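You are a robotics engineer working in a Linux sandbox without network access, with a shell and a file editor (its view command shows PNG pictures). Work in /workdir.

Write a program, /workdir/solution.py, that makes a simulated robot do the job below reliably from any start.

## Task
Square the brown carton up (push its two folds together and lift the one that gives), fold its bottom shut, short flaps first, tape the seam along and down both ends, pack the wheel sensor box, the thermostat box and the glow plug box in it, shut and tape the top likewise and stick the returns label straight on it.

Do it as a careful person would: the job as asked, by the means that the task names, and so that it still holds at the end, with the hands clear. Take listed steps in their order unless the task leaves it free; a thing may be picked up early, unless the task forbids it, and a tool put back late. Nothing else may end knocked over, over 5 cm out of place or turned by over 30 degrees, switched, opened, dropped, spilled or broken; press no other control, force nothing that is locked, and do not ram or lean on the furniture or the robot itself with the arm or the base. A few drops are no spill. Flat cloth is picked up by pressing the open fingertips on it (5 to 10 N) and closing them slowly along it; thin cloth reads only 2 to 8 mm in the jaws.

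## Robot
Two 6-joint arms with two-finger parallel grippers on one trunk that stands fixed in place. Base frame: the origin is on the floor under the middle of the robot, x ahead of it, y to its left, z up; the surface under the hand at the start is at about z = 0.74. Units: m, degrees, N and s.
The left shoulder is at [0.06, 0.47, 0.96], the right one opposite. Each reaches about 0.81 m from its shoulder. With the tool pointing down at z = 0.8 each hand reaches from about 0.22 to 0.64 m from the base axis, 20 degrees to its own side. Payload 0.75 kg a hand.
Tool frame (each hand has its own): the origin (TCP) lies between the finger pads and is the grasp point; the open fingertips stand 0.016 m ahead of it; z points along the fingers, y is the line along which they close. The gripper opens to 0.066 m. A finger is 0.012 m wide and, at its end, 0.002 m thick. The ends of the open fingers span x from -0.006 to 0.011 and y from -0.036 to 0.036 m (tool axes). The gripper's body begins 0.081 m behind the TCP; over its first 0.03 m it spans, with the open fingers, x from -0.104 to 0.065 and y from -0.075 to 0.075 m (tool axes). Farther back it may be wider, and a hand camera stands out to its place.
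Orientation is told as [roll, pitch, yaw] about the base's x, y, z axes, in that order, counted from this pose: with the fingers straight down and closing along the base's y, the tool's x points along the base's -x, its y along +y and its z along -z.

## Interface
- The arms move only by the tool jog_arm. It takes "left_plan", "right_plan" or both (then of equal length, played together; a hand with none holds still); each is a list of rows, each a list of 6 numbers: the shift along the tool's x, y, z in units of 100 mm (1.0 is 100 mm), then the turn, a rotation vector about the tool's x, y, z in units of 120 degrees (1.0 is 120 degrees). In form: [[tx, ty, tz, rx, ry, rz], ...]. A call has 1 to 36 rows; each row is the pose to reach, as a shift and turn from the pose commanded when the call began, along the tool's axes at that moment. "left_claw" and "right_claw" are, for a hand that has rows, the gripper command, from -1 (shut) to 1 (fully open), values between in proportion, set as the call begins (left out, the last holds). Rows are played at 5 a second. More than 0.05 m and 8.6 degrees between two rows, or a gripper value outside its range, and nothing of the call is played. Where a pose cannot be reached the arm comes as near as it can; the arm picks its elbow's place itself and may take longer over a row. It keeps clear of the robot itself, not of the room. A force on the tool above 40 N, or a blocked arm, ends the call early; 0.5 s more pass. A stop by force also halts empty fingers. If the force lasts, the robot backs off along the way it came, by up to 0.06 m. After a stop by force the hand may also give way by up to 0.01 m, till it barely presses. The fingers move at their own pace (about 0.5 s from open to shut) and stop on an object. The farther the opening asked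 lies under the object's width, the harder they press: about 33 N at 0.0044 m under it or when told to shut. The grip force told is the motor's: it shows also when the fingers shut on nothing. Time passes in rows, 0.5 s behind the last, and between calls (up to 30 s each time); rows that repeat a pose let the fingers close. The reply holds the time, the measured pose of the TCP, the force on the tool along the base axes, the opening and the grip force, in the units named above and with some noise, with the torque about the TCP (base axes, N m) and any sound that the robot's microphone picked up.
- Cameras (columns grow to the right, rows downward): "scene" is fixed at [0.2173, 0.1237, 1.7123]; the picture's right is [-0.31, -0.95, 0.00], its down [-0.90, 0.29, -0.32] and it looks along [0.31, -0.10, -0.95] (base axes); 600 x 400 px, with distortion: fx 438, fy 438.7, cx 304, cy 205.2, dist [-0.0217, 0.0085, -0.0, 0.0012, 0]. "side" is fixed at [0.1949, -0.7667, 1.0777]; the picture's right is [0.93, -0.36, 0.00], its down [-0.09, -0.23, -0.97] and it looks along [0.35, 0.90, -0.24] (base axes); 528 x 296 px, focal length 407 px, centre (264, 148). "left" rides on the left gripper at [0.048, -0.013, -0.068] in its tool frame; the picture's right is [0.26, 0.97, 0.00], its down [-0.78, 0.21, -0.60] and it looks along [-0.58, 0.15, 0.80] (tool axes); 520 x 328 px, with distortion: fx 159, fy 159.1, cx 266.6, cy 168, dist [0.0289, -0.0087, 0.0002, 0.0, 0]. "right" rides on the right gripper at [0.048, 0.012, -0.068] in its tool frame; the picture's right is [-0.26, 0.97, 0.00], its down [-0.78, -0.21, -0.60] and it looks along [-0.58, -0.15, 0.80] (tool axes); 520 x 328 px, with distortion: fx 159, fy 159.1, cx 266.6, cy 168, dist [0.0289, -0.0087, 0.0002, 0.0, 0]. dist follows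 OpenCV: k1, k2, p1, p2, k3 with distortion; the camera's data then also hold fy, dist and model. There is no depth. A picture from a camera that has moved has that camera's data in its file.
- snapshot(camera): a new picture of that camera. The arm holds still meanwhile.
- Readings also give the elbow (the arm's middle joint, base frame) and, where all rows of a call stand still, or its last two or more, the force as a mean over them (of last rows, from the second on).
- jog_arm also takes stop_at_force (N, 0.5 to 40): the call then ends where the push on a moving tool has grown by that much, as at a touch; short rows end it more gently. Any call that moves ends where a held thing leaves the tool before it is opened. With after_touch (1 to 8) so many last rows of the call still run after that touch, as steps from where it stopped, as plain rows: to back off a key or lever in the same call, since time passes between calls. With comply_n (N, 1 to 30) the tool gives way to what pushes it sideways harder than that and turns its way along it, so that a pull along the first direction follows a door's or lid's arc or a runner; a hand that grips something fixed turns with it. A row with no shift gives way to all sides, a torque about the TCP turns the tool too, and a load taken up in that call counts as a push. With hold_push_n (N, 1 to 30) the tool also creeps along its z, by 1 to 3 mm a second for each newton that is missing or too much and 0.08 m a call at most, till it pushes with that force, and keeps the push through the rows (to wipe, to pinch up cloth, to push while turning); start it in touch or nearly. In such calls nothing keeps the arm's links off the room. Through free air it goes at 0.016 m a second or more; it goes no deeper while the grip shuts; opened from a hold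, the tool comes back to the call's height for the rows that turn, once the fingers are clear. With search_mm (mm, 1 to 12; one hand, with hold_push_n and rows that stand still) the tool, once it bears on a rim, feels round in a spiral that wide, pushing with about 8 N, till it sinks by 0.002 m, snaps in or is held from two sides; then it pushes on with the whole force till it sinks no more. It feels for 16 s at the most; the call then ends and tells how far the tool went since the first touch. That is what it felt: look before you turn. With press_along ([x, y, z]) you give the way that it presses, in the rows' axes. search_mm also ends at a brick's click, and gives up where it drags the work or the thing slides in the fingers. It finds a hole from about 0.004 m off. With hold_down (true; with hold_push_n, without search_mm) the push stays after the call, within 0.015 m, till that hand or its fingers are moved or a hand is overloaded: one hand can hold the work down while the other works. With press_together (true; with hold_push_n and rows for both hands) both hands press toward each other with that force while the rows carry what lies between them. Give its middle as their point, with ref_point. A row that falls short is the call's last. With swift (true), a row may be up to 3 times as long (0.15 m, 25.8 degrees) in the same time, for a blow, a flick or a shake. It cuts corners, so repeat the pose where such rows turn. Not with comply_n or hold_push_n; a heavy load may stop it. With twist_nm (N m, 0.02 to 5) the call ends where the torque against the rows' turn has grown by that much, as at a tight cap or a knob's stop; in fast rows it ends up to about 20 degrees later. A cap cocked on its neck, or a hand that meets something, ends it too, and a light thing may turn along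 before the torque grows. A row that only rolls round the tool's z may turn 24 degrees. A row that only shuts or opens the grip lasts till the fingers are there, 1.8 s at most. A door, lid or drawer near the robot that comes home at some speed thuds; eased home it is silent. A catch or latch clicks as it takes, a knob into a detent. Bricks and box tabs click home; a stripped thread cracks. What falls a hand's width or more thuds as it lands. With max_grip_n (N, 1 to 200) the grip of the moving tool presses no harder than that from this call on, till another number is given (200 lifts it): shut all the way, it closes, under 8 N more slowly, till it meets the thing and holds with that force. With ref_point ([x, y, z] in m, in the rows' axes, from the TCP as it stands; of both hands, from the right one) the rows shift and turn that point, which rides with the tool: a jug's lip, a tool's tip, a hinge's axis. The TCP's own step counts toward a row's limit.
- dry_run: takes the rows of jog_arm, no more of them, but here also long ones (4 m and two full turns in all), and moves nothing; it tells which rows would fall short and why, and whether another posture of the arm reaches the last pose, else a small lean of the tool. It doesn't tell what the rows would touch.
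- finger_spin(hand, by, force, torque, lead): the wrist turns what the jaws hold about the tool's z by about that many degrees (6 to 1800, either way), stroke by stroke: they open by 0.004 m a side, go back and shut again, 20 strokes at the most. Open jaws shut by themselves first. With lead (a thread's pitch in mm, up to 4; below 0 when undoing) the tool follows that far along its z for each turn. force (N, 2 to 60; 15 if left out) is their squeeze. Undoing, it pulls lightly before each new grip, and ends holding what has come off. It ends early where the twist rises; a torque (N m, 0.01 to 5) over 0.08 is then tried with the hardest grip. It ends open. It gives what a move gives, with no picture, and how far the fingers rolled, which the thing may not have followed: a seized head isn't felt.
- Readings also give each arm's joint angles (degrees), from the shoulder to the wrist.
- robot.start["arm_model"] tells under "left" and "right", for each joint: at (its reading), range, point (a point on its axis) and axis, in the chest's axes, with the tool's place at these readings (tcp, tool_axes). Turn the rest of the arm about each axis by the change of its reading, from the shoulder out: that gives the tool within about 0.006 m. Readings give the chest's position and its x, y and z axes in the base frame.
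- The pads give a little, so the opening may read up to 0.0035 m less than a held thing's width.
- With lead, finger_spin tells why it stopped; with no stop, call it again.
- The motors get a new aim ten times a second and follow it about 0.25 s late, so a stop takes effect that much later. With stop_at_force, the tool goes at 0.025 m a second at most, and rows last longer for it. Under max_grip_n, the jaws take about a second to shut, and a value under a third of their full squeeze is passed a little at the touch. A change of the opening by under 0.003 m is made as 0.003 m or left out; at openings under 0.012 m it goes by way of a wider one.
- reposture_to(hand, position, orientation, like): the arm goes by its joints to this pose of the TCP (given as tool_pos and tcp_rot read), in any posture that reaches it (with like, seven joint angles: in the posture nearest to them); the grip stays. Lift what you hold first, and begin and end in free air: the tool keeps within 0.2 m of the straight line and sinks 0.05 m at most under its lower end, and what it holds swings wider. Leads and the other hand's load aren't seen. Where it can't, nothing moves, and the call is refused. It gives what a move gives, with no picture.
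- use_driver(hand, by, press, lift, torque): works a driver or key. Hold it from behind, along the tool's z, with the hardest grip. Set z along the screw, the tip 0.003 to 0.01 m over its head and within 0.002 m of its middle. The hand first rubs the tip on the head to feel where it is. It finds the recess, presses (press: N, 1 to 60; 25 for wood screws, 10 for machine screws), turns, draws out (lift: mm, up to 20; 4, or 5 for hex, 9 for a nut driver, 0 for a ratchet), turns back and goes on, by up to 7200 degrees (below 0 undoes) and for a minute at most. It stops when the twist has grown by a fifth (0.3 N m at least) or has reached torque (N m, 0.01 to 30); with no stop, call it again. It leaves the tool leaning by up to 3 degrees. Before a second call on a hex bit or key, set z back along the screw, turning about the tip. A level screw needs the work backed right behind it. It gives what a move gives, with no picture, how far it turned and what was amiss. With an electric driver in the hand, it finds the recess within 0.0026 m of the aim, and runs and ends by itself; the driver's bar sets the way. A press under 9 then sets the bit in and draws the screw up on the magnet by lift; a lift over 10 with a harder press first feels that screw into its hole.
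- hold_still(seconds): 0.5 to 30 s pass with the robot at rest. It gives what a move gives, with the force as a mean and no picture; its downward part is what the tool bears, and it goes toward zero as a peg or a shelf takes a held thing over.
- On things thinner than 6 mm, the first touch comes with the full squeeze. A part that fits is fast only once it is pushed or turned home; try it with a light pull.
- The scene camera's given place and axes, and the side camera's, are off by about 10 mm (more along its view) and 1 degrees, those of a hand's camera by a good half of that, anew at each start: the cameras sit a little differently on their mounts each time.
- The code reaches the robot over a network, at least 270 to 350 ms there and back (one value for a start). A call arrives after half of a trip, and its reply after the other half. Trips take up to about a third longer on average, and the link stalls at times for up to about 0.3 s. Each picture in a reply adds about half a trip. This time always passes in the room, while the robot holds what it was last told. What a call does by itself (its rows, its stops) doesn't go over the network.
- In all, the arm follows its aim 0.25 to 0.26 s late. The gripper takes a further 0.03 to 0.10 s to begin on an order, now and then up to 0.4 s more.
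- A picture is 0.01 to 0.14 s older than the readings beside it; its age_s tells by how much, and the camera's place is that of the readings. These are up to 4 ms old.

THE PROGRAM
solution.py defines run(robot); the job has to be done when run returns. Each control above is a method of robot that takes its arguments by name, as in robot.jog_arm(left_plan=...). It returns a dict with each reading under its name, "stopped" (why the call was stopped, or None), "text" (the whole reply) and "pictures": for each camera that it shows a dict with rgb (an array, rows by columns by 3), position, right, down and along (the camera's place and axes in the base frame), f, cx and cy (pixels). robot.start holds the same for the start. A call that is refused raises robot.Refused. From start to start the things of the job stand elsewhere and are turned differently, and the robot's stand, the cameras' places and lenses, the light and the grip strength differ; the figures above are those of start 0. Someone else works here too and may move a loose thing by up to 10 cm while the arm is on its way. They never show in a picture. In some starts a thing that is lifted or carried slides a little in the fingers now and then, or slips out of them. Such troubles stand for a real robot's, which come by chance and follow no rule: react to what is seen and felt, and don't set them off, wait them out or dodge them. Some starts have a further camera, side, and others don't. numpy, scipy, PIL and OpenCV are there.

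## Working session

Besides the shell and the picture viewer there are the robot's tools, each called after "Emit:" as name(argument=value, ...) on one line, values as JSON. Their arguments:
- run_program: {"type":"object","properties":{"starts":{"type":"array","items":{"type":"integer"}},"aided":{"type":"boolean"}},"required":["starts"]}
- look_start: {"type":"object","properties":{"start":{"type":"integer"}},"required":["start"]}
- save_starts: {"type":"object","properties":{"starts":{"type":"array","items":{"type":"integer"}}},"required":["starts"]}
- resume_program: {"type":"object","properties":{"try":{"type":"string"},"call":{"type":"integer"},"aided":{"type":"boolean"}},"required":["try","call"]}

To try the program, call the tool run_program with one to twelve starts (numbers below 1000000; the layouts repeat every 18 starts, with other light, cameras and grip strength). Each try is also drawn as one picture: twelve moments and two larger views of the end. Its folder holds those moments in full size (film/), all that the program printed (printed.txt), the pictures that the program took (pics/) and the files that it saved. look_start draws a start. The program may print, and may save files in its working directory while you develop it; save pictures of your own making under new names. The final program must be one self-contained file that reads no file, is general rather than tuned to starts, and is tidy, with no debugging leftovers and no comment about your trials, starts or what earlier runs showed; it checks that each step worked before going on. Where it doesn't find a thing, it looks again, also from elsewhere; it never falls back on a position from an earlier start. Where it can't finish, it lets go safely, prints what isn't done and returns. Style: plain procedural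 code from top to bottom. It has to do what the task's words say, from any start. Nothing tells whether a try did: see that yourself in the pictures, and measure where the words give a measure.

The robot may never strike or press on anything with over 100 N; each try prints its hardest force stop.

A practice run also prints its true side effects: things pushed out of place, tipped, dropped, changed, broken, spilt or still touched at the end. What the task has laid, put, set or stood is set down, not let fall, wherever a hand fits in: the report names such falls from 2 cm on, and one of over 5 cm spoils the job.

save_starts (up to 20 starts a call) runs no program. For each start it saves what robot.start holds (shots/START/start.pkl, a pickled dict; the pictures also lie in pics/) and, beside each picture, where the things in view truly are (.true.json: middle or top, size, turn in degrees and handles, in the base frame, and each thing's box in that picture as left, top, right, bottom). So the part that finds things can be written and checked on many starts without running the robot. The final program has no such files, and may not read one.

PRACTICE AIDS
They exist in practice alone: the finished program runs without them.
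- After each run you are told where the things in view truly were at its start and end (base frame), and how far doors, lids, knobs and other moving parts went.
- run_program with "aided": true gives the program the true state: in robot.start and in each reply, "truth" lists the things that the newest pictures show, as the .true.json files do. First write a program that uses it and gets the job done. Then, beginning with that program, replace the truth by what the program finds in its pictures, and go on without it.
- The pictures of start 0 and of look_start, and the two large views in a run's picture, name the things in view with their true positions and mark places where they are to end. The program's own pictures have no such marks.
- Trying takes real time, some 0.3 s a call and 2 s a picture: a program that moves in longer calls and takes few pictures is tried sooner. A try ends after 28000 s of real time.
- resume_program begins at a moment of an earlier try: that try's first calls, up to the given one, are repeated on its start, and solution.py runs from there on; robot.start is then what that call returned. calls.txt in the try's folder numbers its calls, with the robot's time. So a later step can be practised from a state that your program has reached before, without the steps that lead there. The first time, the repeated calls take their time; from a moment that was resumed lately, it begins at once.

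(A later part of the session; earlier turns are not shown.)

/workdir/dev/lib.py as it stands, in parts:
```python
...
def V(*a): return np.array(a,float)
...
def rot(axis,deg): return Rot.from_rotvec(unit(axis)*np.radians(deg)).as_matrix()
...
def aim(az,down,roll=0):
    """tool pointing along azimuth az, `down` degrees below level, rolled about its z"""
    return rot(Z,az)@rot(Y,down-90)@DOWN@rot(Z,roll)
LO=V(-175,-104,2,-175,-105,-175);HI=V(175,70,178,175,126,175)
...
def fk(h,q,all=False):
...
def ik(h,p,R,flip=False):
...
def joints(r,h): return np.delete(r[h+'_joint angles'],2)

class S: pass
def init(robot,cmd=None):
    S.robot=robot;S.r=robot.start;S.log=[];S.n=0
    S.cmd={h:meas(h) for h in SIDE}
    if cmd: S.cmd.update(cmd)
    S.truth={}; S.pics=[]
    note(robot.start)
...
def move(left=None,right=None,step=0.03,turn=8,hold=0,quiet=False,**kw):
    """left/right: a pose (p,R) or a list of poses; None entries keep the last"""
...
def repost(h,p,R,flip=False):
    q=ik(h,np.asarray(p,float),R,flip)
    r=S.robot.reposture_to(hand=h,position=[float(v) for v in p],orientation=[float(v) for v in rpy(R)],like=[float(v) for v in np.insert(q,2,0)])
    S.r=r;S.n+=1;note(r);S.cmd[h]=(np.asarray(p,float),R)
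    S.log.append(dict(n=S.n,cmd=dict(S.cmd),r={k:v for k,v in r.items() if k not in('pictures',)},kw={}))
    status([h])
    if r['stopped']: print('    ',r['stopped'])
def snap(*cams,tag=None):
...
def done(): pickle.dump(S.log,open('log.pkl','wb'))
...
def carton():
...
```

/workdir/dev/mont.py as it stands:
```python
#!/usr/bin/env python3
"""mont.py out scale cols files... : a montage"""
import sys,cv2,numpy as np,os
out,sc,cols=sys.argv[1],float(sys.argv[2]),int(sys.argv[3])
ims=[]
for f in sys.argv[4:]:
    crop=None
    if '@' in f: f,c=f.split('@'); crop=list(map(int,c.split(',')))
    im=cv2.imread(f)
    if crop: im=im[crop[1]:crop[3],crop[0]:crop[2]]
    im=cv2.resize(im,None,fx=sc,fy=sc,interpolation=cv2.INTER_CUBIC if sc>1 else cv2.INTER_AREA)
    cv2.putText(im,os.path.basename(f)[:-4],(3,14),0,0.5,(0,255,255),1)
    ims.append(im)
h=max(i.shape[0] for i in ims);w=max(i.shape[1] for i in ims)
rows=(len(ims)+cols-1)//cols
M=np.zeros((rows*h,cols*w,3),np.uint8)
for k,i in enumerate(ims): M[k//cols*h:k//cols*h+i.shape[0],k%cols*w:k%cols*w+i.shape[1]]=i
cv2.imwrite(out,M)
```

Emit:
run_program(starts=[0], aided=true)

```text
start 0: the program ran to its end; ended at 48 s after 35 calls; force stops 0; side effects: none; picture: runs/003_start0/film.png
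truly, at the start (base frame, m): brown carton middle [0.48, 0.065, 0.742], turned -90.0 degrees; wheel sensor box middle [0.374, 0.247, 0.758], turned -176.0 degrees; brown carton inside top [0.435, 0.065, 0.828], turned -90.0 degrees; thermostat box middle [0.511, 0.342, 0.76], turned -53.0 degrees; glow plug box middle [0.623, 0.282, 0.754], turned 59.0 degrees; returns label middle [0.405, -0.33, 0.815], turned -90.0 degrees; brown carton back bottom flap middle [0.386, -0.105, 0.752], turned to 0.0 degrees (shut 90.0, open 0.0); brown carton right bottom flap middle [0.39, -0.14, 0.745], turned to -0.0 degrees (shut 90.0, open 0.0); brown carton front bottom flap middle [0.386, 0.065, 0.742], turned to 0.0 degrees (shut 90.0, open 0.0); brown carton back wall middle [0.48, -0.105, 0.752], turned to 178.0 degrees (shut 90.0, open 0.0); brown carton left bottom flap middle [0.39, 0.1, 0.749], turned to 0.0 degrees (shut 90.0, open 0.0); brown carton left wall middle [0.48, 0.1, 0.749], turned to 2.0 degrees (shut 90.0, open 0.0); brown carton back top flap middle [0.574, -0.105, 0.752], turned to 0.0 degrees (shut 90.0, open 0.0); brown carton right top flap middle [0.57, -0.14, 0.745], turned to -0.0 degrees (shut 90.0, open 0.0); brown carton front top flap middle [0.574, 0.065, 0.742], turned to 0.0 degrees (shut 90.0, open 0.0); brown carton left top flap middle [0.57, 0.1, 0.749], turned to 0.0 degrees (shut 90.0, open 0.0)
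truly, at the end (base frame, m): wheel sensor box middle [0.374, 0.247, 0.758], turned -176.0 degrees; brown carton inside top [0.435, 0.065, 0.828], turned -90.0 degrees; thermostat box middle [0.511, 0.342, 0.76], turned -53.0 degrees; glow plug box middle [0.623, 0.282, 0.754], turned 59.0 degrees; returns label middle [0.405, -0.33, 0.815], turned -90.0 degrees; brown carton left bottom flap middle [0.39, 0.1, 0.749], turned to 0.0 degrees (shut 90.0, open 0.0); brown carton front bottom flap middle [0.386, 0.065, 0.742], turned to 0.0 degrees (shut 90.0, open 0.0); brown carton left wall middle [0.48, 0.1, 0.749], turned to 2.0 degrees (shut 90.0, open 0.0); label feeder middle [0.431, -0.33, 0.777], turned -90.0 degrees; brown carton left top flap middle [0.57, 0.1, 0.749], turned to 0.0 degrees (shut 90.0, open 0.0); brown carton front top flap middle [0.574, 0.065, 0.742], turned to 0.0 degrees (shut 90.0, open 0.0); red tape gun middle [0.626, -0.404, 0.769], turned -98.0 degrees; brown carton back bottom flap middle [0.386, -0.105, 0.752], turned to 0.0 degrees (shut 90.0, open 0.0); brown carton right top flap middle [0.57, -0.14, 0.745], turned to -0.0 degrees (shut 90.0, open 0.0); brown carton back wall middle [0.48, -0.105, 0.752], turned to 178.0 degrees (shut 90.0, open 0.0); brown carton right bottom flap middle [0.39, -0.14, 0.745], turned to -0.0 degrees (shut 90.0, open 0.0)
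truly, parts that move: brown carton back bottom flap turns from 90 (shut) to 0 (open) degrees: 0 at the start, 0 to 0 on the way, 0 at the end; brown carton right bottom flap turns from 90 (shut) to 0 (open) degrees: -0 at the start, -0 to -0 on the way, -0 at the end; brown carton front bottom flap turns from 90 (shut) to 0 (open) degrees: 0 at the start, 0 to 0 on the way, 0 at the end; brown carton back wall turns from 90 (shut) to 0 (open) degrees: 178 at the start, 178 to 178 on the way, 178 at the end; brown carton left bottom flap turns from 90 (shut) to 0 (open) degrees: 0 at the start, 0 to 0 on the way, 0 at the end; brown carton left wall turns from 90 (shut) to 0 (open) degrees: 2 at the start, 2 to 2 on the way, 2 at the end; brown carton back top flap turns from 90 (shut) to 0 (open) degrees: 0 at the start, 0 to 0 on the way, 0 at the end; brown carton right top flap turns from 90 (shut) to 0 (open) degrees: -0 at the start, -0 to -0 on the way, -0 at the end
.8] o=0.0661
[4] t=8 | r p=[ 0.675  -0.4759  0.867 ] e=[-5.   4.1 -3. ] a=1.5 F=[-9.6  0.7  0.9] o=0.0661
[6] t=10 | r p=[ 0.678  -0.5345  0.8361] e=[-2.   5.5 -3.9] a=1.6 F=[-9.9  1.2  1.4] o=0.0661
[8] t=13 | r p=[ 0.679  -0.3477  0.8513] e=[-1.   2.3  1.3] a=1.3 F=[-11.2  -1.5   1. ] o=0.0661
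[10] t=16 | r p=[ 0.5413 -0.5024  0.9131] e=[0. 0. 0.] a=0.0 F=[ 5.  -1.  -1.6] o=0.0661
     ["right hand out of reach, approached as far as the arm can: row 10 (row 10: the arm can't take that pose from this posture; short by 0.022 m and 5.0 degrees)"]
[12] t=20 | r p=[ 0.5611 -0.6197  0.8486] e=[1.1 0.3 8.6] a=1.2 F=[-4.6  5.4  2. ] o=0.0661
[14] t=22 | r p=[ 0.6171 -0.6137  0.8511] e=[0. 0. 0.] a=0.0 F=[-14.9   7.8   2.8] o=0.0661
     ['right hand out of reach, approached as far as the arm can: row 5 (row 5: joint 2 at its end (1 is at the shoulder); short by 0.005 m and 2.0 degrees)']
[16] t=27 | r p=[ 0.3531 -0.4424  0.8578] e=[ 3.1 -2.4 -2.2] a=1.4 F=[ 0.4 -0.6  2.4] o=0.0661
[18] t=30 | r p=[ 0.3317 -0.3672  0.8829] e=[0. 0. 0.] a=0.0 F=[ 6.1 -1.  -8. ] o=0.0661
     ['right hand out of reach, approached as far as the arm can: row 8 (row 8: joint 6 at its end (1 is at the shoulder); short by 0.007 m and 4.0 degrees)']
[20] t=33 | r p=[ 0.4611 -0.3188  0.9793] e=[0. 0. 0.] a=0.0 F=[-5.5 -1.5  0.8] o=0.0661
     ['right hand out of reach, approached as far as the arm can: row 7 (row 7: joint 4, 6 at its end (1 is at the shoulder); short by 0.017 m and 2.0 degrees)']
[22] t=35 | r p=[ 0.4774 -0.3119  0.9751] e=[0. 0. 0.] a=0.0 F=[-4.8 -2.6  2.5] o=0.0661
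     ['right hand out of reach, approached as far as the arm can: row 1 (row 1: joint 4, 6 at its end (1 is at the shoulder); short by 0.01 m and 1.0 degrees)']
[24] t=37 | r p=[ 0.4901 -0.3     0.9767] e=[0. 0. 0.] a=0.0 F=[-5.  -1.6  2.4] o=0.0661
     ['right hand out of reach, approached as far as the arm can: row 1 (row 1: joint 4, 6 at its end (1 is at the shoulder); short by 0.01 m and 1.0 degrees)']
[26] t=39 | l p=[0.3547 0.445  0.9978] e=[0. 0. 0.] a=0.0 F=[-5.2  1.1 -1.2] o=0.0661 | r p=[ 0.4917 -0.2946  0.9813] e=[0. 0. 0.] a=0.0 F=[-5.1 -1.9  2.3] o=0.0661
     ['right hand out of reach, approached as far as the arm can: row 2 (row 2: joint 4, 6 at its end (1 is at the shoulder); short by 0.011 m and 2.0 degrees)']
[29] t=44 | l p=[0.401  0.1009 0.9565] e=[ 1.   0.9 -3.5] a=0.7 F=[-7.3  7.5 -1.5] o=0.0661
[32] t=46 | l p=[0.4015 0.1001 0.9562] e=[ 1.5  0.1 -3.8] a=0.6 F=[-4.6  4.6 -0.1] o=0.0000
```

```bash
cd /workdir; P=runs/003_start0; dev/mont.py v/a.png 1.25 3 $P/s*gun.png $P/s*feed.png
```

```text
(no output)
```

View /workdir/v/a.png

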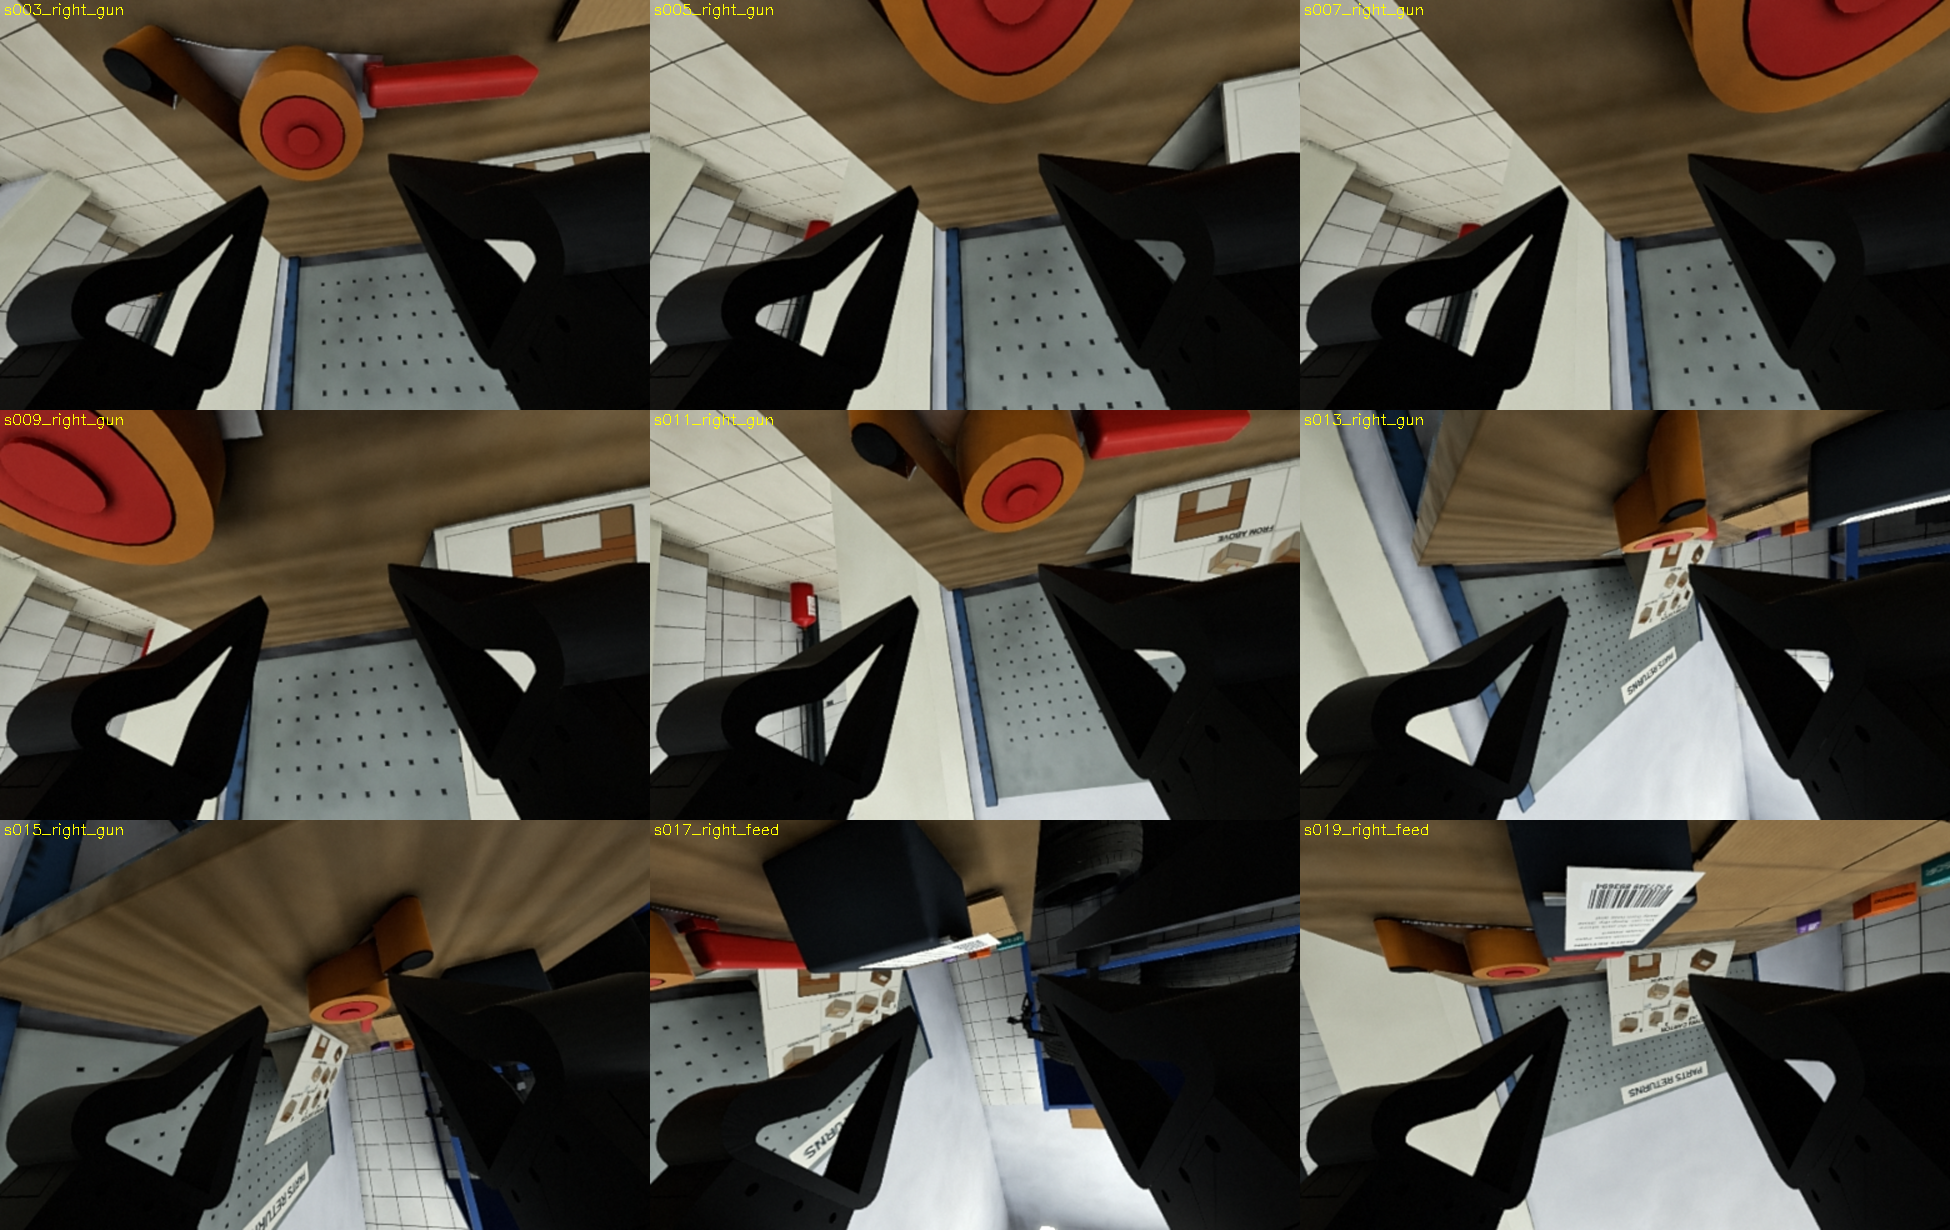

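```bash
cd /workdir; cat >> dev/lib.py <<'EOF'
CAM={'left':V(.048,-.013,-.068),'right':V(.048,.012,-.068)}
def campose(h,c,R): return (np.asarray(c)-R@CAM[h],R)
def margin(q): return -999 if q is None else min(np.min(q-LO),np.min(HI-q))
def goto(h,p,R,flip=None,**kw):
    """free move by joints, played as rows"""
    p=np.asarray(p,float)
    qa=joints(S.r,h)
    q0=min((q for q in (ik(h,*S.cmd[h],f) for f in(False,True)) if q is not None),key=lambda q:np.abs(q-qa).sum(),default=qa)
    q1=ik(h,p,R,(qa[4]<0) if flip is None else flip)
    if margin(q1)<0: print('!!! goto out of range',h,p,q1)
    if q1[4]*qa[4]<0:
        return repost(h,p,R,q1[4]<0)
    n=int(np.abs(q1-q0).max()/7)+1
    return move(**{h:[fk(h,q0+(q1-q0)*(i+1)/n) for i in range(n)]},step=.045,**kw)
def ray(pic,uv):
    K=np.array([[pic['f'],0,pic['cx']],[0,pic.get('fy',pic['f']),pic['cy']],[0,0,1]])
    uv=np.asarray(uv,float)
    n=cv2.undistortPoints(uv.reshape(-1,1,2),K,np.asarray(pic.get('dist',np.zeros(5)),float)).reshape(uv.shape)
    return n[...,:1]*pic['right']+n[...,1:]*pic['down']+pic['along']
def onplane(pic,uv,z):
    d=ray(pic,uv); return pic['position']+d*((z-pic['position'][2])/d[...,2:])
def project(pic,P):
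    d=np.asarray(P,float)-pic['position'];z=d@pic['along']
    x=d@pic['right']/z;y=d@pic['down']/z
    k1,k2,p1,p2,k3=pic.get('dist',np.zeros(5));r=np.minimum(x*x+y*y,5);g=1+k1*r+k2*r*r
    return np.stack([(x*g+2*p1*x*y+p2*(r+2*x*x))*pic['f']+pic['cx'],(y*g+p1*(r+2*y*y)+2*p2*x*y)*pic.get('fy',pic['f'])+pic['cy']],-1)
def topview(pic,z,x0,x1,y0,y1,res,grid=0.02):
    xs=np.arange(x1,x0,-res);ys=np.arange(y1,y0,-res)
    P=np.stack(np.broadcast_arrays(xs[:,None],ys[None],z),-1)
    uv=project(pic,P).astype(np.float32)
    im=cv2.remap(pic['rgb'],uv[...,0],uv[...,1],cv2.INTER_CUBIC)[:,:,::-1].copy()
    if grid:
        for x in np.arange(np.ceil(x0/grid),x1/grid)*grid:
            r=int(round((x1-x)/res));cv2.putText(im,f'{x:.2f}',(0,r),0,.35,(0,255,255),1)
            for y in np.arange(np.ceil(y0/grid),y1/grid)*grid:
                c=int(round((y1-y)/res));cv2.circle(im,(c,r),1,(0,255,255),-1);cv2.putText(im,f'{y:.2f}',(c-14,10),0,.3,(0,255,255),1)
    return im
EOF
cat > solution.py <<'EOF'
import sys; sys.path.insert(0,'/workdir/dev')
from lib import *
def run(robot):
    init(robot)
    move(left=(V(.35,.5,1.0),aim(0,90)),right=(V(.4,-.3,1.0),aim(0,90)),quiet=True)
    def view(c,az,dn,tag,roll=0,h='right',flip=None):
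        goto(h,*campose(h,c,aim(az,dn,roll)),flip=flip,quiet=True);snap(h,tag=tag)
    view(V(.585,-.53,.92),0,85,'gun')
    view(V(.60,-.43,.93),0,85,'gun')
    view(V(.60,-.33,.92),0,80,'gun')
    view(V(.58,-.43,1.02),0,85,'gun')
    view(V(.64,-.57,.90),60,75,'gun',roll=-60)
    view(V(.67,-.56,.89),130,85,'gun',roll=0)
    view(V(.47,-.55,.86),0,45,'gun')
    view(V(.40,-.33,1.0),0,90,'feed')
    view(V(.28,-.33,.9),0,70,'feed')
    goto('right',V(.5,-.3,1.0),aim(20,50),quiet=True)
    view(V(.70,-.14,1.02),20,35,'leaf')
    view(V(.64,-.12,.94),20,45,'leaf')
    goto('right',V(.4,-.3,1.0),aim(20,50),quiet=True)
    view(V(.68,.08,1.02),-20,35,'leaf',h='left')
    goto('left',V(.4,.1,.96),aim(0,90,0),quiet=True)
    view(V(.4,-.1,1.02),90,15,'hand');snap('side',tag='hand')
    move(left_claw=-1,quiet=True);snap('right','left',tag='hand')
    move(left=(V(.4,.1,.96),aim(90,90,0)),quiet=True);snap('right','side',tag='hand')
    move(left_claw=1,quiet=True);snap('right',tag='hand')
    done()
EOF
```

```text
(no output)
```

Emit:
run_program(starts=[0], aided=true)

```text
start 0: the program crashed; ended at 40 s after 20 calls; force stops 0; side effects: none; picture: runs/004_start0/film.png
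truly, at the start (base frame, m): brown carton middle [0.48, 0.065, 0.742], turned -90.0 degrees; wheel sensor box middle [0.374, 0.247, 0.758], turned -176.0 degrees; brown carton inside top [0.435, 0.065, 0.828], turned -90.0 degrees; thermostat box middle [0.511, 0.342, 0.76], turned -53.0 degrees; glow plug box middle [0.623, 0.282, 0.754], turned 59.0 degrees; returns label middle [0.405, -0.33, 0.815], turned -90.0 degrees; brown carton back bottom flap middle [0.386, -0.105, 0.752], turned to 0.0 degrees (shut 90.0, open 0.0); brown carton right bottom flap middle [0.39, -0.14, 0.745], turned to -0.0 degrees (shut 90.0, open 0.0); brown carton front bottom flap middle [0.386, 0.065, 0.742], turned to 0.0 degrees (shut 90.0, open 0.0); brown carton back wall middle [0.48, -0.105, 0.752], turned to 178.0 degrees (shut 90.0, open 0.0); brown carton left bottom flap middle [0.39, 0.1, 0.749], turned to 0.0 degrees (shut 90.0, open 0.0); brown carton left wall middle [0.48, 0.1, 0.749], turned to 2.0 degrees (shut 90.0, open 0.0); brown carton back top flap middle [0.574, -0.105, 0.752], turned to 0.0 degrees (shut 90.0, open 0.0); brown carton right top flap middle [0.57, -0.14, 0.745], turned to -0.0 degrees (shut 90.0, open 0.0); brown carton front top flap middle [0.574, 0.065, 0.742], turned to 0.0 degrees (shut 90.0, open 0.0); brown carton left top flap middle [0.57, 0.1, 0.749], turned to 0.0 degrees (shut 90.0, open 0.0)
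truly, at the end (base frame, m): brown carton middle [0.48, 0.065, 0.742], turned -90.0 degrees; wheel sensor box middle [0.374, 0.247, 0.758], turned -176.0 degrees; brown carton inside top [0.435, 0.065, 0.828], turned -90.0 degrees; thermostat box middle [0.511, 0.342, 0.76], turned -53.0 degrees; glow plug box middle [0.623, 0.282, 0.754], turned 59.0 degrees; returns label middle [0.405, -0.33, 0.815], turned -90.0 degrees; label feeder middle [0.431, -0.33, 0.777], turned -90.0 degrees; red tape gun middle [0.615, -0.358, 0.769], turned -103.0 degrees; brown carton right top flap middle [0.57, -0.14, 0.745], turned to -0.0 degrees (shut 90.0, open 0.0); brown carton back wall middle [0.48, -0.105, 0.752], turned to 178.0 degrees (shut 90.0, open 0.0); brown carton right bottom flap middle [0.39, -0.14, 0.745], turned to -0.0 degrees (shut 90.0, open 0.0); brown carton back top flap middle [0.574, -0.105, 0.752], turned to 0.0 degrees (shut 90.0, open 0.0); brown carton back bottom flap middle [0.386, -0.105, 0.752], turned to 0.0 degrees (shut 90.0, open 0.0)
truly, parts that move: brown carton back bottom flap turns from 90 (shut) to 0 (open) degrees: 0 at the start, 0 to 0 on the way, 0 at the end; brown carton right bottom flap turns from 90 (shut) to 0 (open) degrees: -0 at the start, -0 to -0 on the way, -0 at the end; brown carton front bottom flap turns from 90 (shut) to 0 (open) degrees: 0 at the start, 0 to 0 on the way, 0 at the end; brown carton back wall turns from 90 (shut) to 0 (open) degrees: 178 at the start, 178 to 178 on the way, 178 at the end; brown carton left bottom flap turns from 90 (shut) to 0 (open) degrees: 0 at the start, 0 to 0 on the way, 0 at the end; brown carton left wall turns from 90 (shut) to 0 (open) degrees: 2 at the start,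 2 to 2 on the way, 2 at the end; brown carton back top flap turns from 90 (shut) to 0 (open) degrees: 0 at the start, 0 to 0 on the way, 0 at the end; brown carton right top flap turns from 90 (shut) to 0 (open) degrees: -0 at the start, -0 to -0 on the way, -0 at the end
!!! goto out of range right [ 0.7823 -0.1228  1.0203] None
Traceback (most recent call last):
  File "solution.py", line 18, in run
    view(V(.70,-.14,1.02),20,35,'leaf')
    ~~~~^^^^^^^^^^^^^^^^^^^^^^^^^^^^^^^
  File "solution.py", line 7, in view
    goto(h,*campose(h,c,aim(az,dn,roll)),flip=flip,quiet=True);snap(h,tag=tag)
    ~~~~^^^^^^^^^^^^^^^^^^^^^^^^^^^^^^^^^^^^^^^^^^^^^^^^^^^^^^
  File "/workdir/dev/lib.py", line 153, in goto
    if q1[4]*qa[4]<0:
       ~~^^^
TypeError: 'NoneType' object is not subscriptable
```

```bash
cd /workdir; P=runs/004_start0; dev/mont.py v/a.png 1.25 3 $P/s*gun.png $P/s*feed.png; cat > /tmp/t.py <<'EOF'
import sys; sys.path.insert(0,'/workdir/dev')
from lib import *
d=pickle.load(open('runs/004_start0/s003_right_gun.pkl','rb'))
a=topview(d['pic'],.796,.53,.69,-.60,-.42,.0002)
a=(255*(a/255.)**.6).astype(np.uint8)
d=pickle.load(open('runs/004_start0/s009_right_gun.pkl','rb'))
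b=topview(d['pic'],.785,.46,.78,-.60,-.22,.0004)
b=(255*(b/255.)**.6).astype(np.uint8)
cv2.imwrite('v/b.png',np.hstack([a[:800],b[:800]]))
EOF
python3 /tmp/t.py
```

```text
(no output)
```

View /workdir/v/a.png

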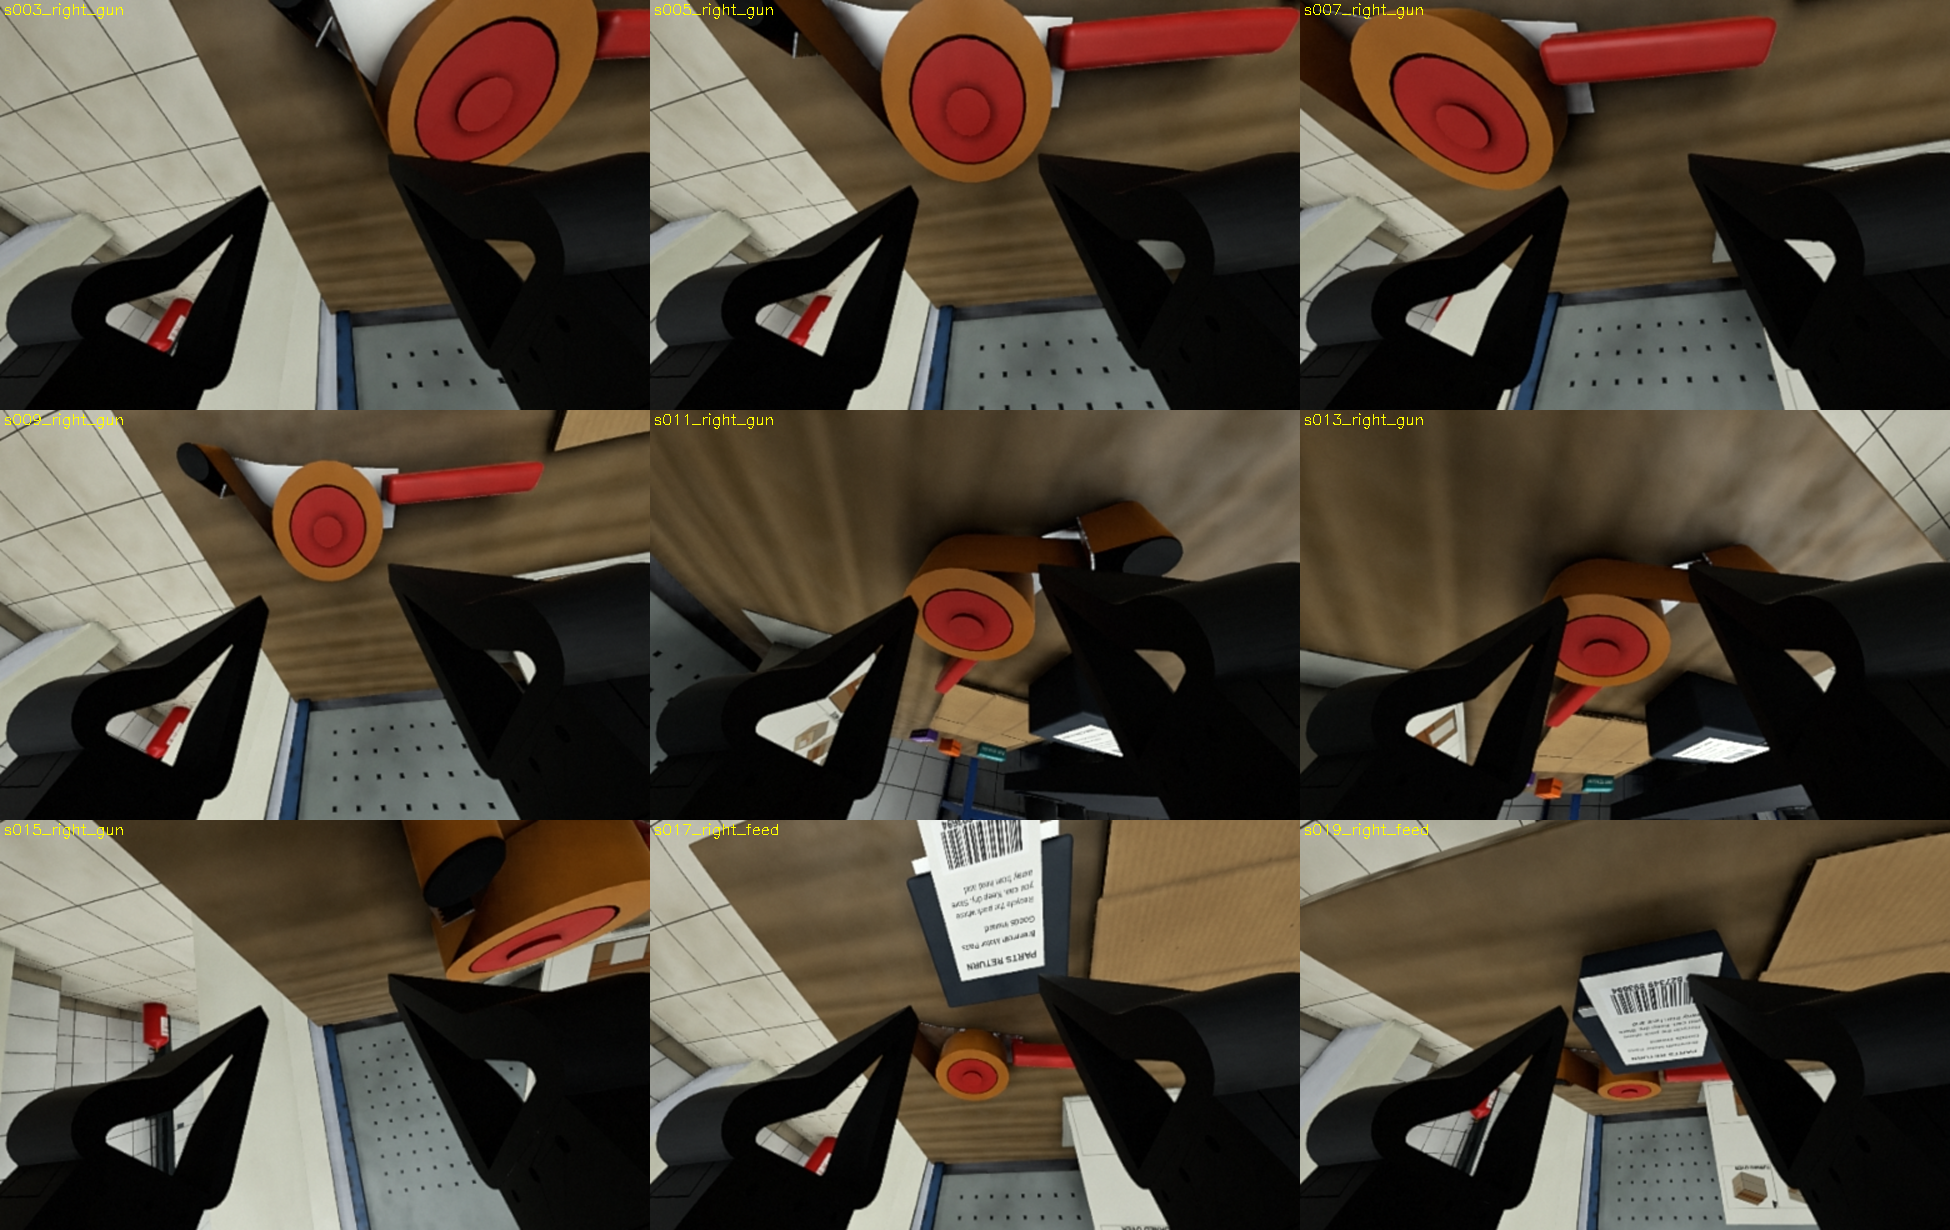

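View /workdir/v/b.png

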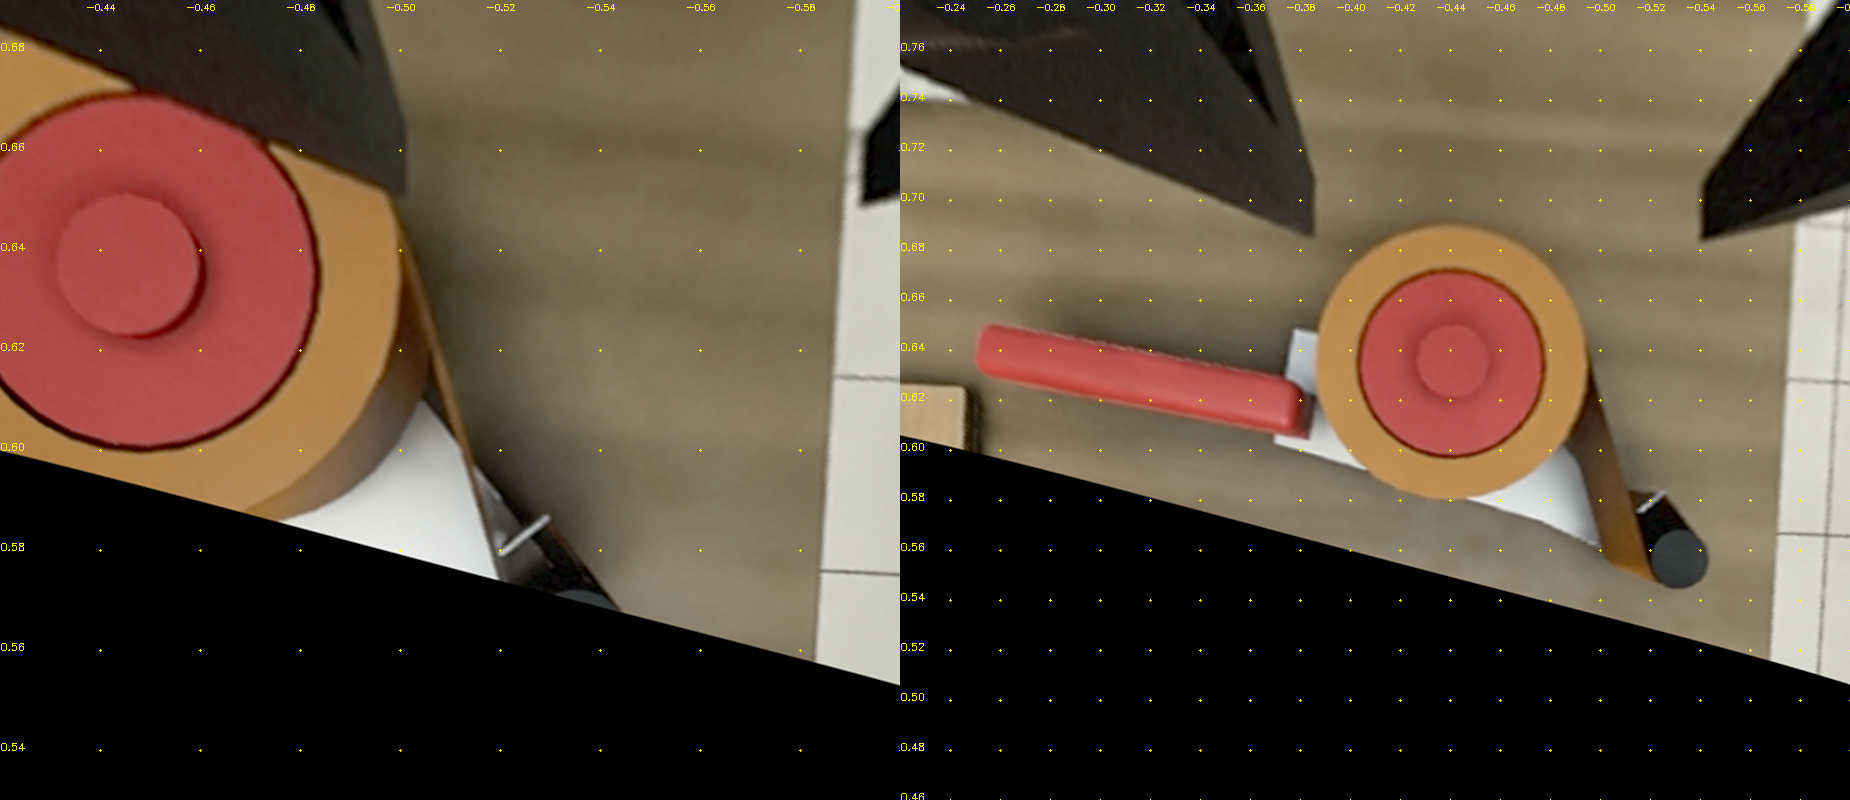

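```bash
cd /workdir; cat >> dev/lib.py <<'EOF'
def tip(p,R,y=0.,x=0.):
    """pose that puts the fingertip (at tool y) at p"""
    return (np.asarray(p,float)-R@V(x,y,.016),R)
EOF
cat > solution.py <<'EOF'
import sys; sys.path.insert(0,'/workdir/dev')
from lib import *
def run(robot):
    init(robot)
    def view(c,az,dn,tag,roll=0,h='right',flip=None):
        goto(h,*campose(h,c,aim(az,dn,roll)),flip=flip,quiet=True);snap(h,tag=tag)
    goto('left',V(.36,.1,.96),aim(0,90,0),quiet=True)
    view(V(.36,-.12,1.02),90,15,'hand')
    move(left_claw=-1,quiet=True);snap('right','left',tag='hand')
    move(left=(V(.36,.1,.96),aim(90,90,0)),quiet=True);snap('right',tag='hand')
    move(left_claw=1,quiet=True);snap('right',tag='hand')
    goto('right',V(.5,-.24,.9),aim(0,90),quiet=True)
    RL=aim(0,90)
    RR=rot(X,20)@aim(0,90)
    move(left=tip(V(.49,.20,.80),RL),right=tip(V(.52,-.24,.80),RR,-.033),left_claw=-1)
    move(left=tip(V(.49,.20,.73),RL),stop_at_force=8)
    print(S.r['text'])
    move(left_claw=-1,hold=3)
    move(right=tip(V(.52,-.24,.73),RR,-.033),stop_at_force=8)
    move(right_claw=1,hold=3)
    snap('scene','side','left','right');carton()
    done()
EOF
```

```text
(no output)
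```

Emit:
run_program(starts=[0], aided=true)

```text
start 0: the program ran to its end; ended at 41 s after 20 calls; force stops 0; side effects: none; picture: runs/005_start0/film.png
truly, at the start (base frame, m): brown carton middle [0.48, 0.065, 0.742], turned -90.0 degrees; wheel sensor box middle [0.374, 0.247, 0.758], turned -176.0 degrees; brown carton inside top [0.435, 0.065, 0.828], turned -90.0 degrees; thermostat box middle [0.511, 0.342, 0.76], turned -53.0 degrees; glow plug box middle [0.623, 0.282, 0.754], turned 59.0 degrees; returns label middle [0.405, -0.33, 0.815], turned -90.0 degrees; brown carton back bottom flap middle [0.386, -0.105, 0.752], turned to 0.0 degrees (shut 90.0, open 0.0); brown carton right bottom flap middle [0.39, -0.14, 0.745], turned to -0.0 degrees (shut 90.0, open 0.0); brown carton front bottom flap middle [0.386, 0.065, 0.742], turned to 0.0 degrees (shut 90.0, open 0.0); brown carton back wall middle [0.48, -0.105, 0.752], turned to 178.0 degrees (shut 90.0, open 0.0); brown carton left bottom flap middle [0.39, 0.1, 0.749], turned to 0.0 degrees (shut 90.0, open 0.0); brown carton left wall middle [0.48, 0.1, 0.749], turned to 2.0 degrees (shut 90.0, open 0.0); brown carton back top flap middle [0.574, -0.105, 0.752], turned to 0.0 degrees (shut 90.0, open 0.0); brown carton right top flap middle [0.57, -0.14, 0.745], turned to -0.0 degrees (shut 90.0, open 0.0); brown carton front top flap middle [0.574, 0.065, 0.742], turned to 0.0 degrees (shut 90.0, open 0.0); brown carton left top flap middle [0.57, 0.1, 0.749], turned to 0.0 degrees (shut 90.0, open 0.0)
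truly, at the end (base frame, m): wheel sensor box middle [0.374, 0.247, 0.758], turned -176.0 degrees; brown carton inside top [0.435, 0.065, 0.828], turned -90.0 degrees; thermostat box middle [0.511, 0.342, 0.76], turned -53.0 degrees; glow plug box middle [0.623, 0.282, 0.754], turned 59.0 degrees; returns label middle [0.405, -0.33, 0.815], turned -90.0 degrees; brown carton right top flap middle [0.57, -0.14, 0.745], turned to -0.0 degrees (shut 90.0, open 0.0); brown carton left wall middle [0.48, 0.1, 0.749], turned to 2.0 degrees (shut 90.0, open 0.0); brown carton back wall middle [0.48, -0.105, 0.752], turned to 178.0 degrees (shut 90.0, open 0.0); brown carton back top flap middle [0.574, -0.105, 0.752], turned to 0.0 degrees (shut 90.0, open 0.0); brown carton left top flap middle [0.57, 0.1, 0.749], turned to 0.0 degrees (shut 90.0, open 0.0); brown carton left bottom flap middle [0.39, 0.1, 0.749], turned to 0.0 degrees (shut 90.0, open 0.0); label feeder middle [0.431, -0.33, 0.777], turned -90.0 degrees; brown carton right bottom flap middle [0.39, -0.14, 0.745], turned to -0.0 degrees (shut 90.0, open 0.0); brown carton front top flap middle [0.574, 0.065, 0.742], turned to 0.0 degrees (shut 90.0, open 0.0); brown carton front bottom flap middle [0.386, 0.065, 0.742], turned to 0.0 degrees (shut 90.0, open 0.0); brown carton back bottom flap middle [0.386, -0.105, 0.752], turned to 0.0 degrees (shut 90.0, open 0.0)
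truly, parts that move: brown carton back bottom flap turns from 90 (shut) to 0 (open) degrees: 0 at the start, 0 to 0 on the way, 0 at the end; brown carton right bottom flap turns from 90 (shut) to 0 (open) degrees: -0 at the start, -0 to -0 on the way, -0 at the end; brown carton front bottom flap turns from 90 (shut) to 0 (open) degrees: 0 at the start, 0 to 0 on the way, 0 at the end; brown carton back wall turns from 90 (shut) to 0 (open) degrees: 178 at the start, 178 to 178 on the way, 178 at the end; brown carton left bottom flap turns from 90 (shut) to 0 (open) degrees: 0 at the start, 0 to 0 on the way, 0 at the end; brown carton left wall turns from 90 (shut) to 0 (open) degrees: 2 at the start, 2 to 2 on the way, 2 at the end; brown carton back top flap turns from 90 (shut) to 0 (open) degrees: 0 at the start, 0 to 0 on the way, 0 at the end; brown carton right top flap turns from 90 (shut) to 0 (open) degrees: -0 at the start, -0 to -0 on the way, -0 at the end
[12] t=27 | l p=[0.4886 0.1997 0.8202] e=[-1.4 -0.3  4.2] a=0.5 F=[-7.2  3.9  1.2] o=0.0000 | r p=[ 0.5208 -0.2117  0.8339] e=[0.8 2.8 7.6] a=1.0 F=[-1.1 -1.7  1.9] o=0.0661
[13] t=31 | l p=[0.4931 0.1972 0.7573] e=[0. 0. 0.] a=0.0 F=[1.  0.8 5. ] o=0.0000
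     ["stopped in row 3 (left hand): the force on the tool changed by as much as was asked; the commanded pose now lies on the row's line, as far along as the tool got"]
time_s: 31.3
left_tool_pos: [0.4931, 0.1972, 0.7573]
left_tcp_rot: [-0.1, -0.6, -0.1]
left_contact_force: [1.0, 0.8, 5.0]
left_moment: [0.01, 0.05, -0.01]
left_opening: 0.0
left_finger_force: 23.7
left_joint angles: [32.3, 46.8, 0.0, 76.6, -0.3, 56.1, 32.3]
left_elbow: [0.2791, 0.3311, 1.1219]
right_tool_pos: [0.5208, -0.2117, 0.8339]
right_tcp_rot: [20.9, -0.4, 0.1]
right_contact_force: [0.2, 0.1, 0.6]
right_moment: [-0.01, -0.04, -0.05]
right_opening: 0.0661
right_finger_force: 0.0
right_joint angles: [22.1, 37.8, 0.0, 80.0, 23.4, 56.0, 9.7]
right_elbow: [0.274, -0.383, 1.1603]
left joints allow a turn about the tool's z of: [200.0, -140.0]
chest position: [-0.0, -0.0001, 0.96]
chest axes: [[1.0, 0.0, 0.0002], [0.0, 1.0, 0.0], [-0.0002, 0.0, 1.0]]
stopped in row 3 (left hand): the force on the tool changed by as much as was asked; the commanded pose now lies on the row's line, as far along as the tool got
[14] t=33 | l p=[0.4931 0.1972 0.7573] e=[0. 0. 0.] a=0.0 F=[ 0.5 -0.1  4.1] o=0.0000
[15] t=37 | r p=[ 0.5253 -0.2096  0.7735] e=[ 5.3  4.9 17.2] a=1.6 F=[ 0.9 -0.3  3. ] o=0.0661
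[16] t=39 | r p=[ 0.5253 -0.2096  0.7735] e=[ 5.3  4.9 17.2] a=1.7 F=[0.8 0.4 3.4] o=0.0661
   carton:  bbf=0.0 btf=0.0 bw=178.0 fbf=0.0 ftf=0.0 in=[0.435, 0.065, 0.828],-90.0 lbf=0.0 ltf=0.0 lw=2.0 rbf=-0.0 rtf=-0.0
```

```bash
cd /workdir; P=runs/005_start0; dev/mont.py v/a.png 1.1 3 $P/s0*.png; python3 -c "
import cv2,numpy as np
a=cv2.imread('v/a.png');cv2.imwrite('v/a.png',(255*(a/255.)**.65).astype(np.uint8))"
```

```text
(no output)
```

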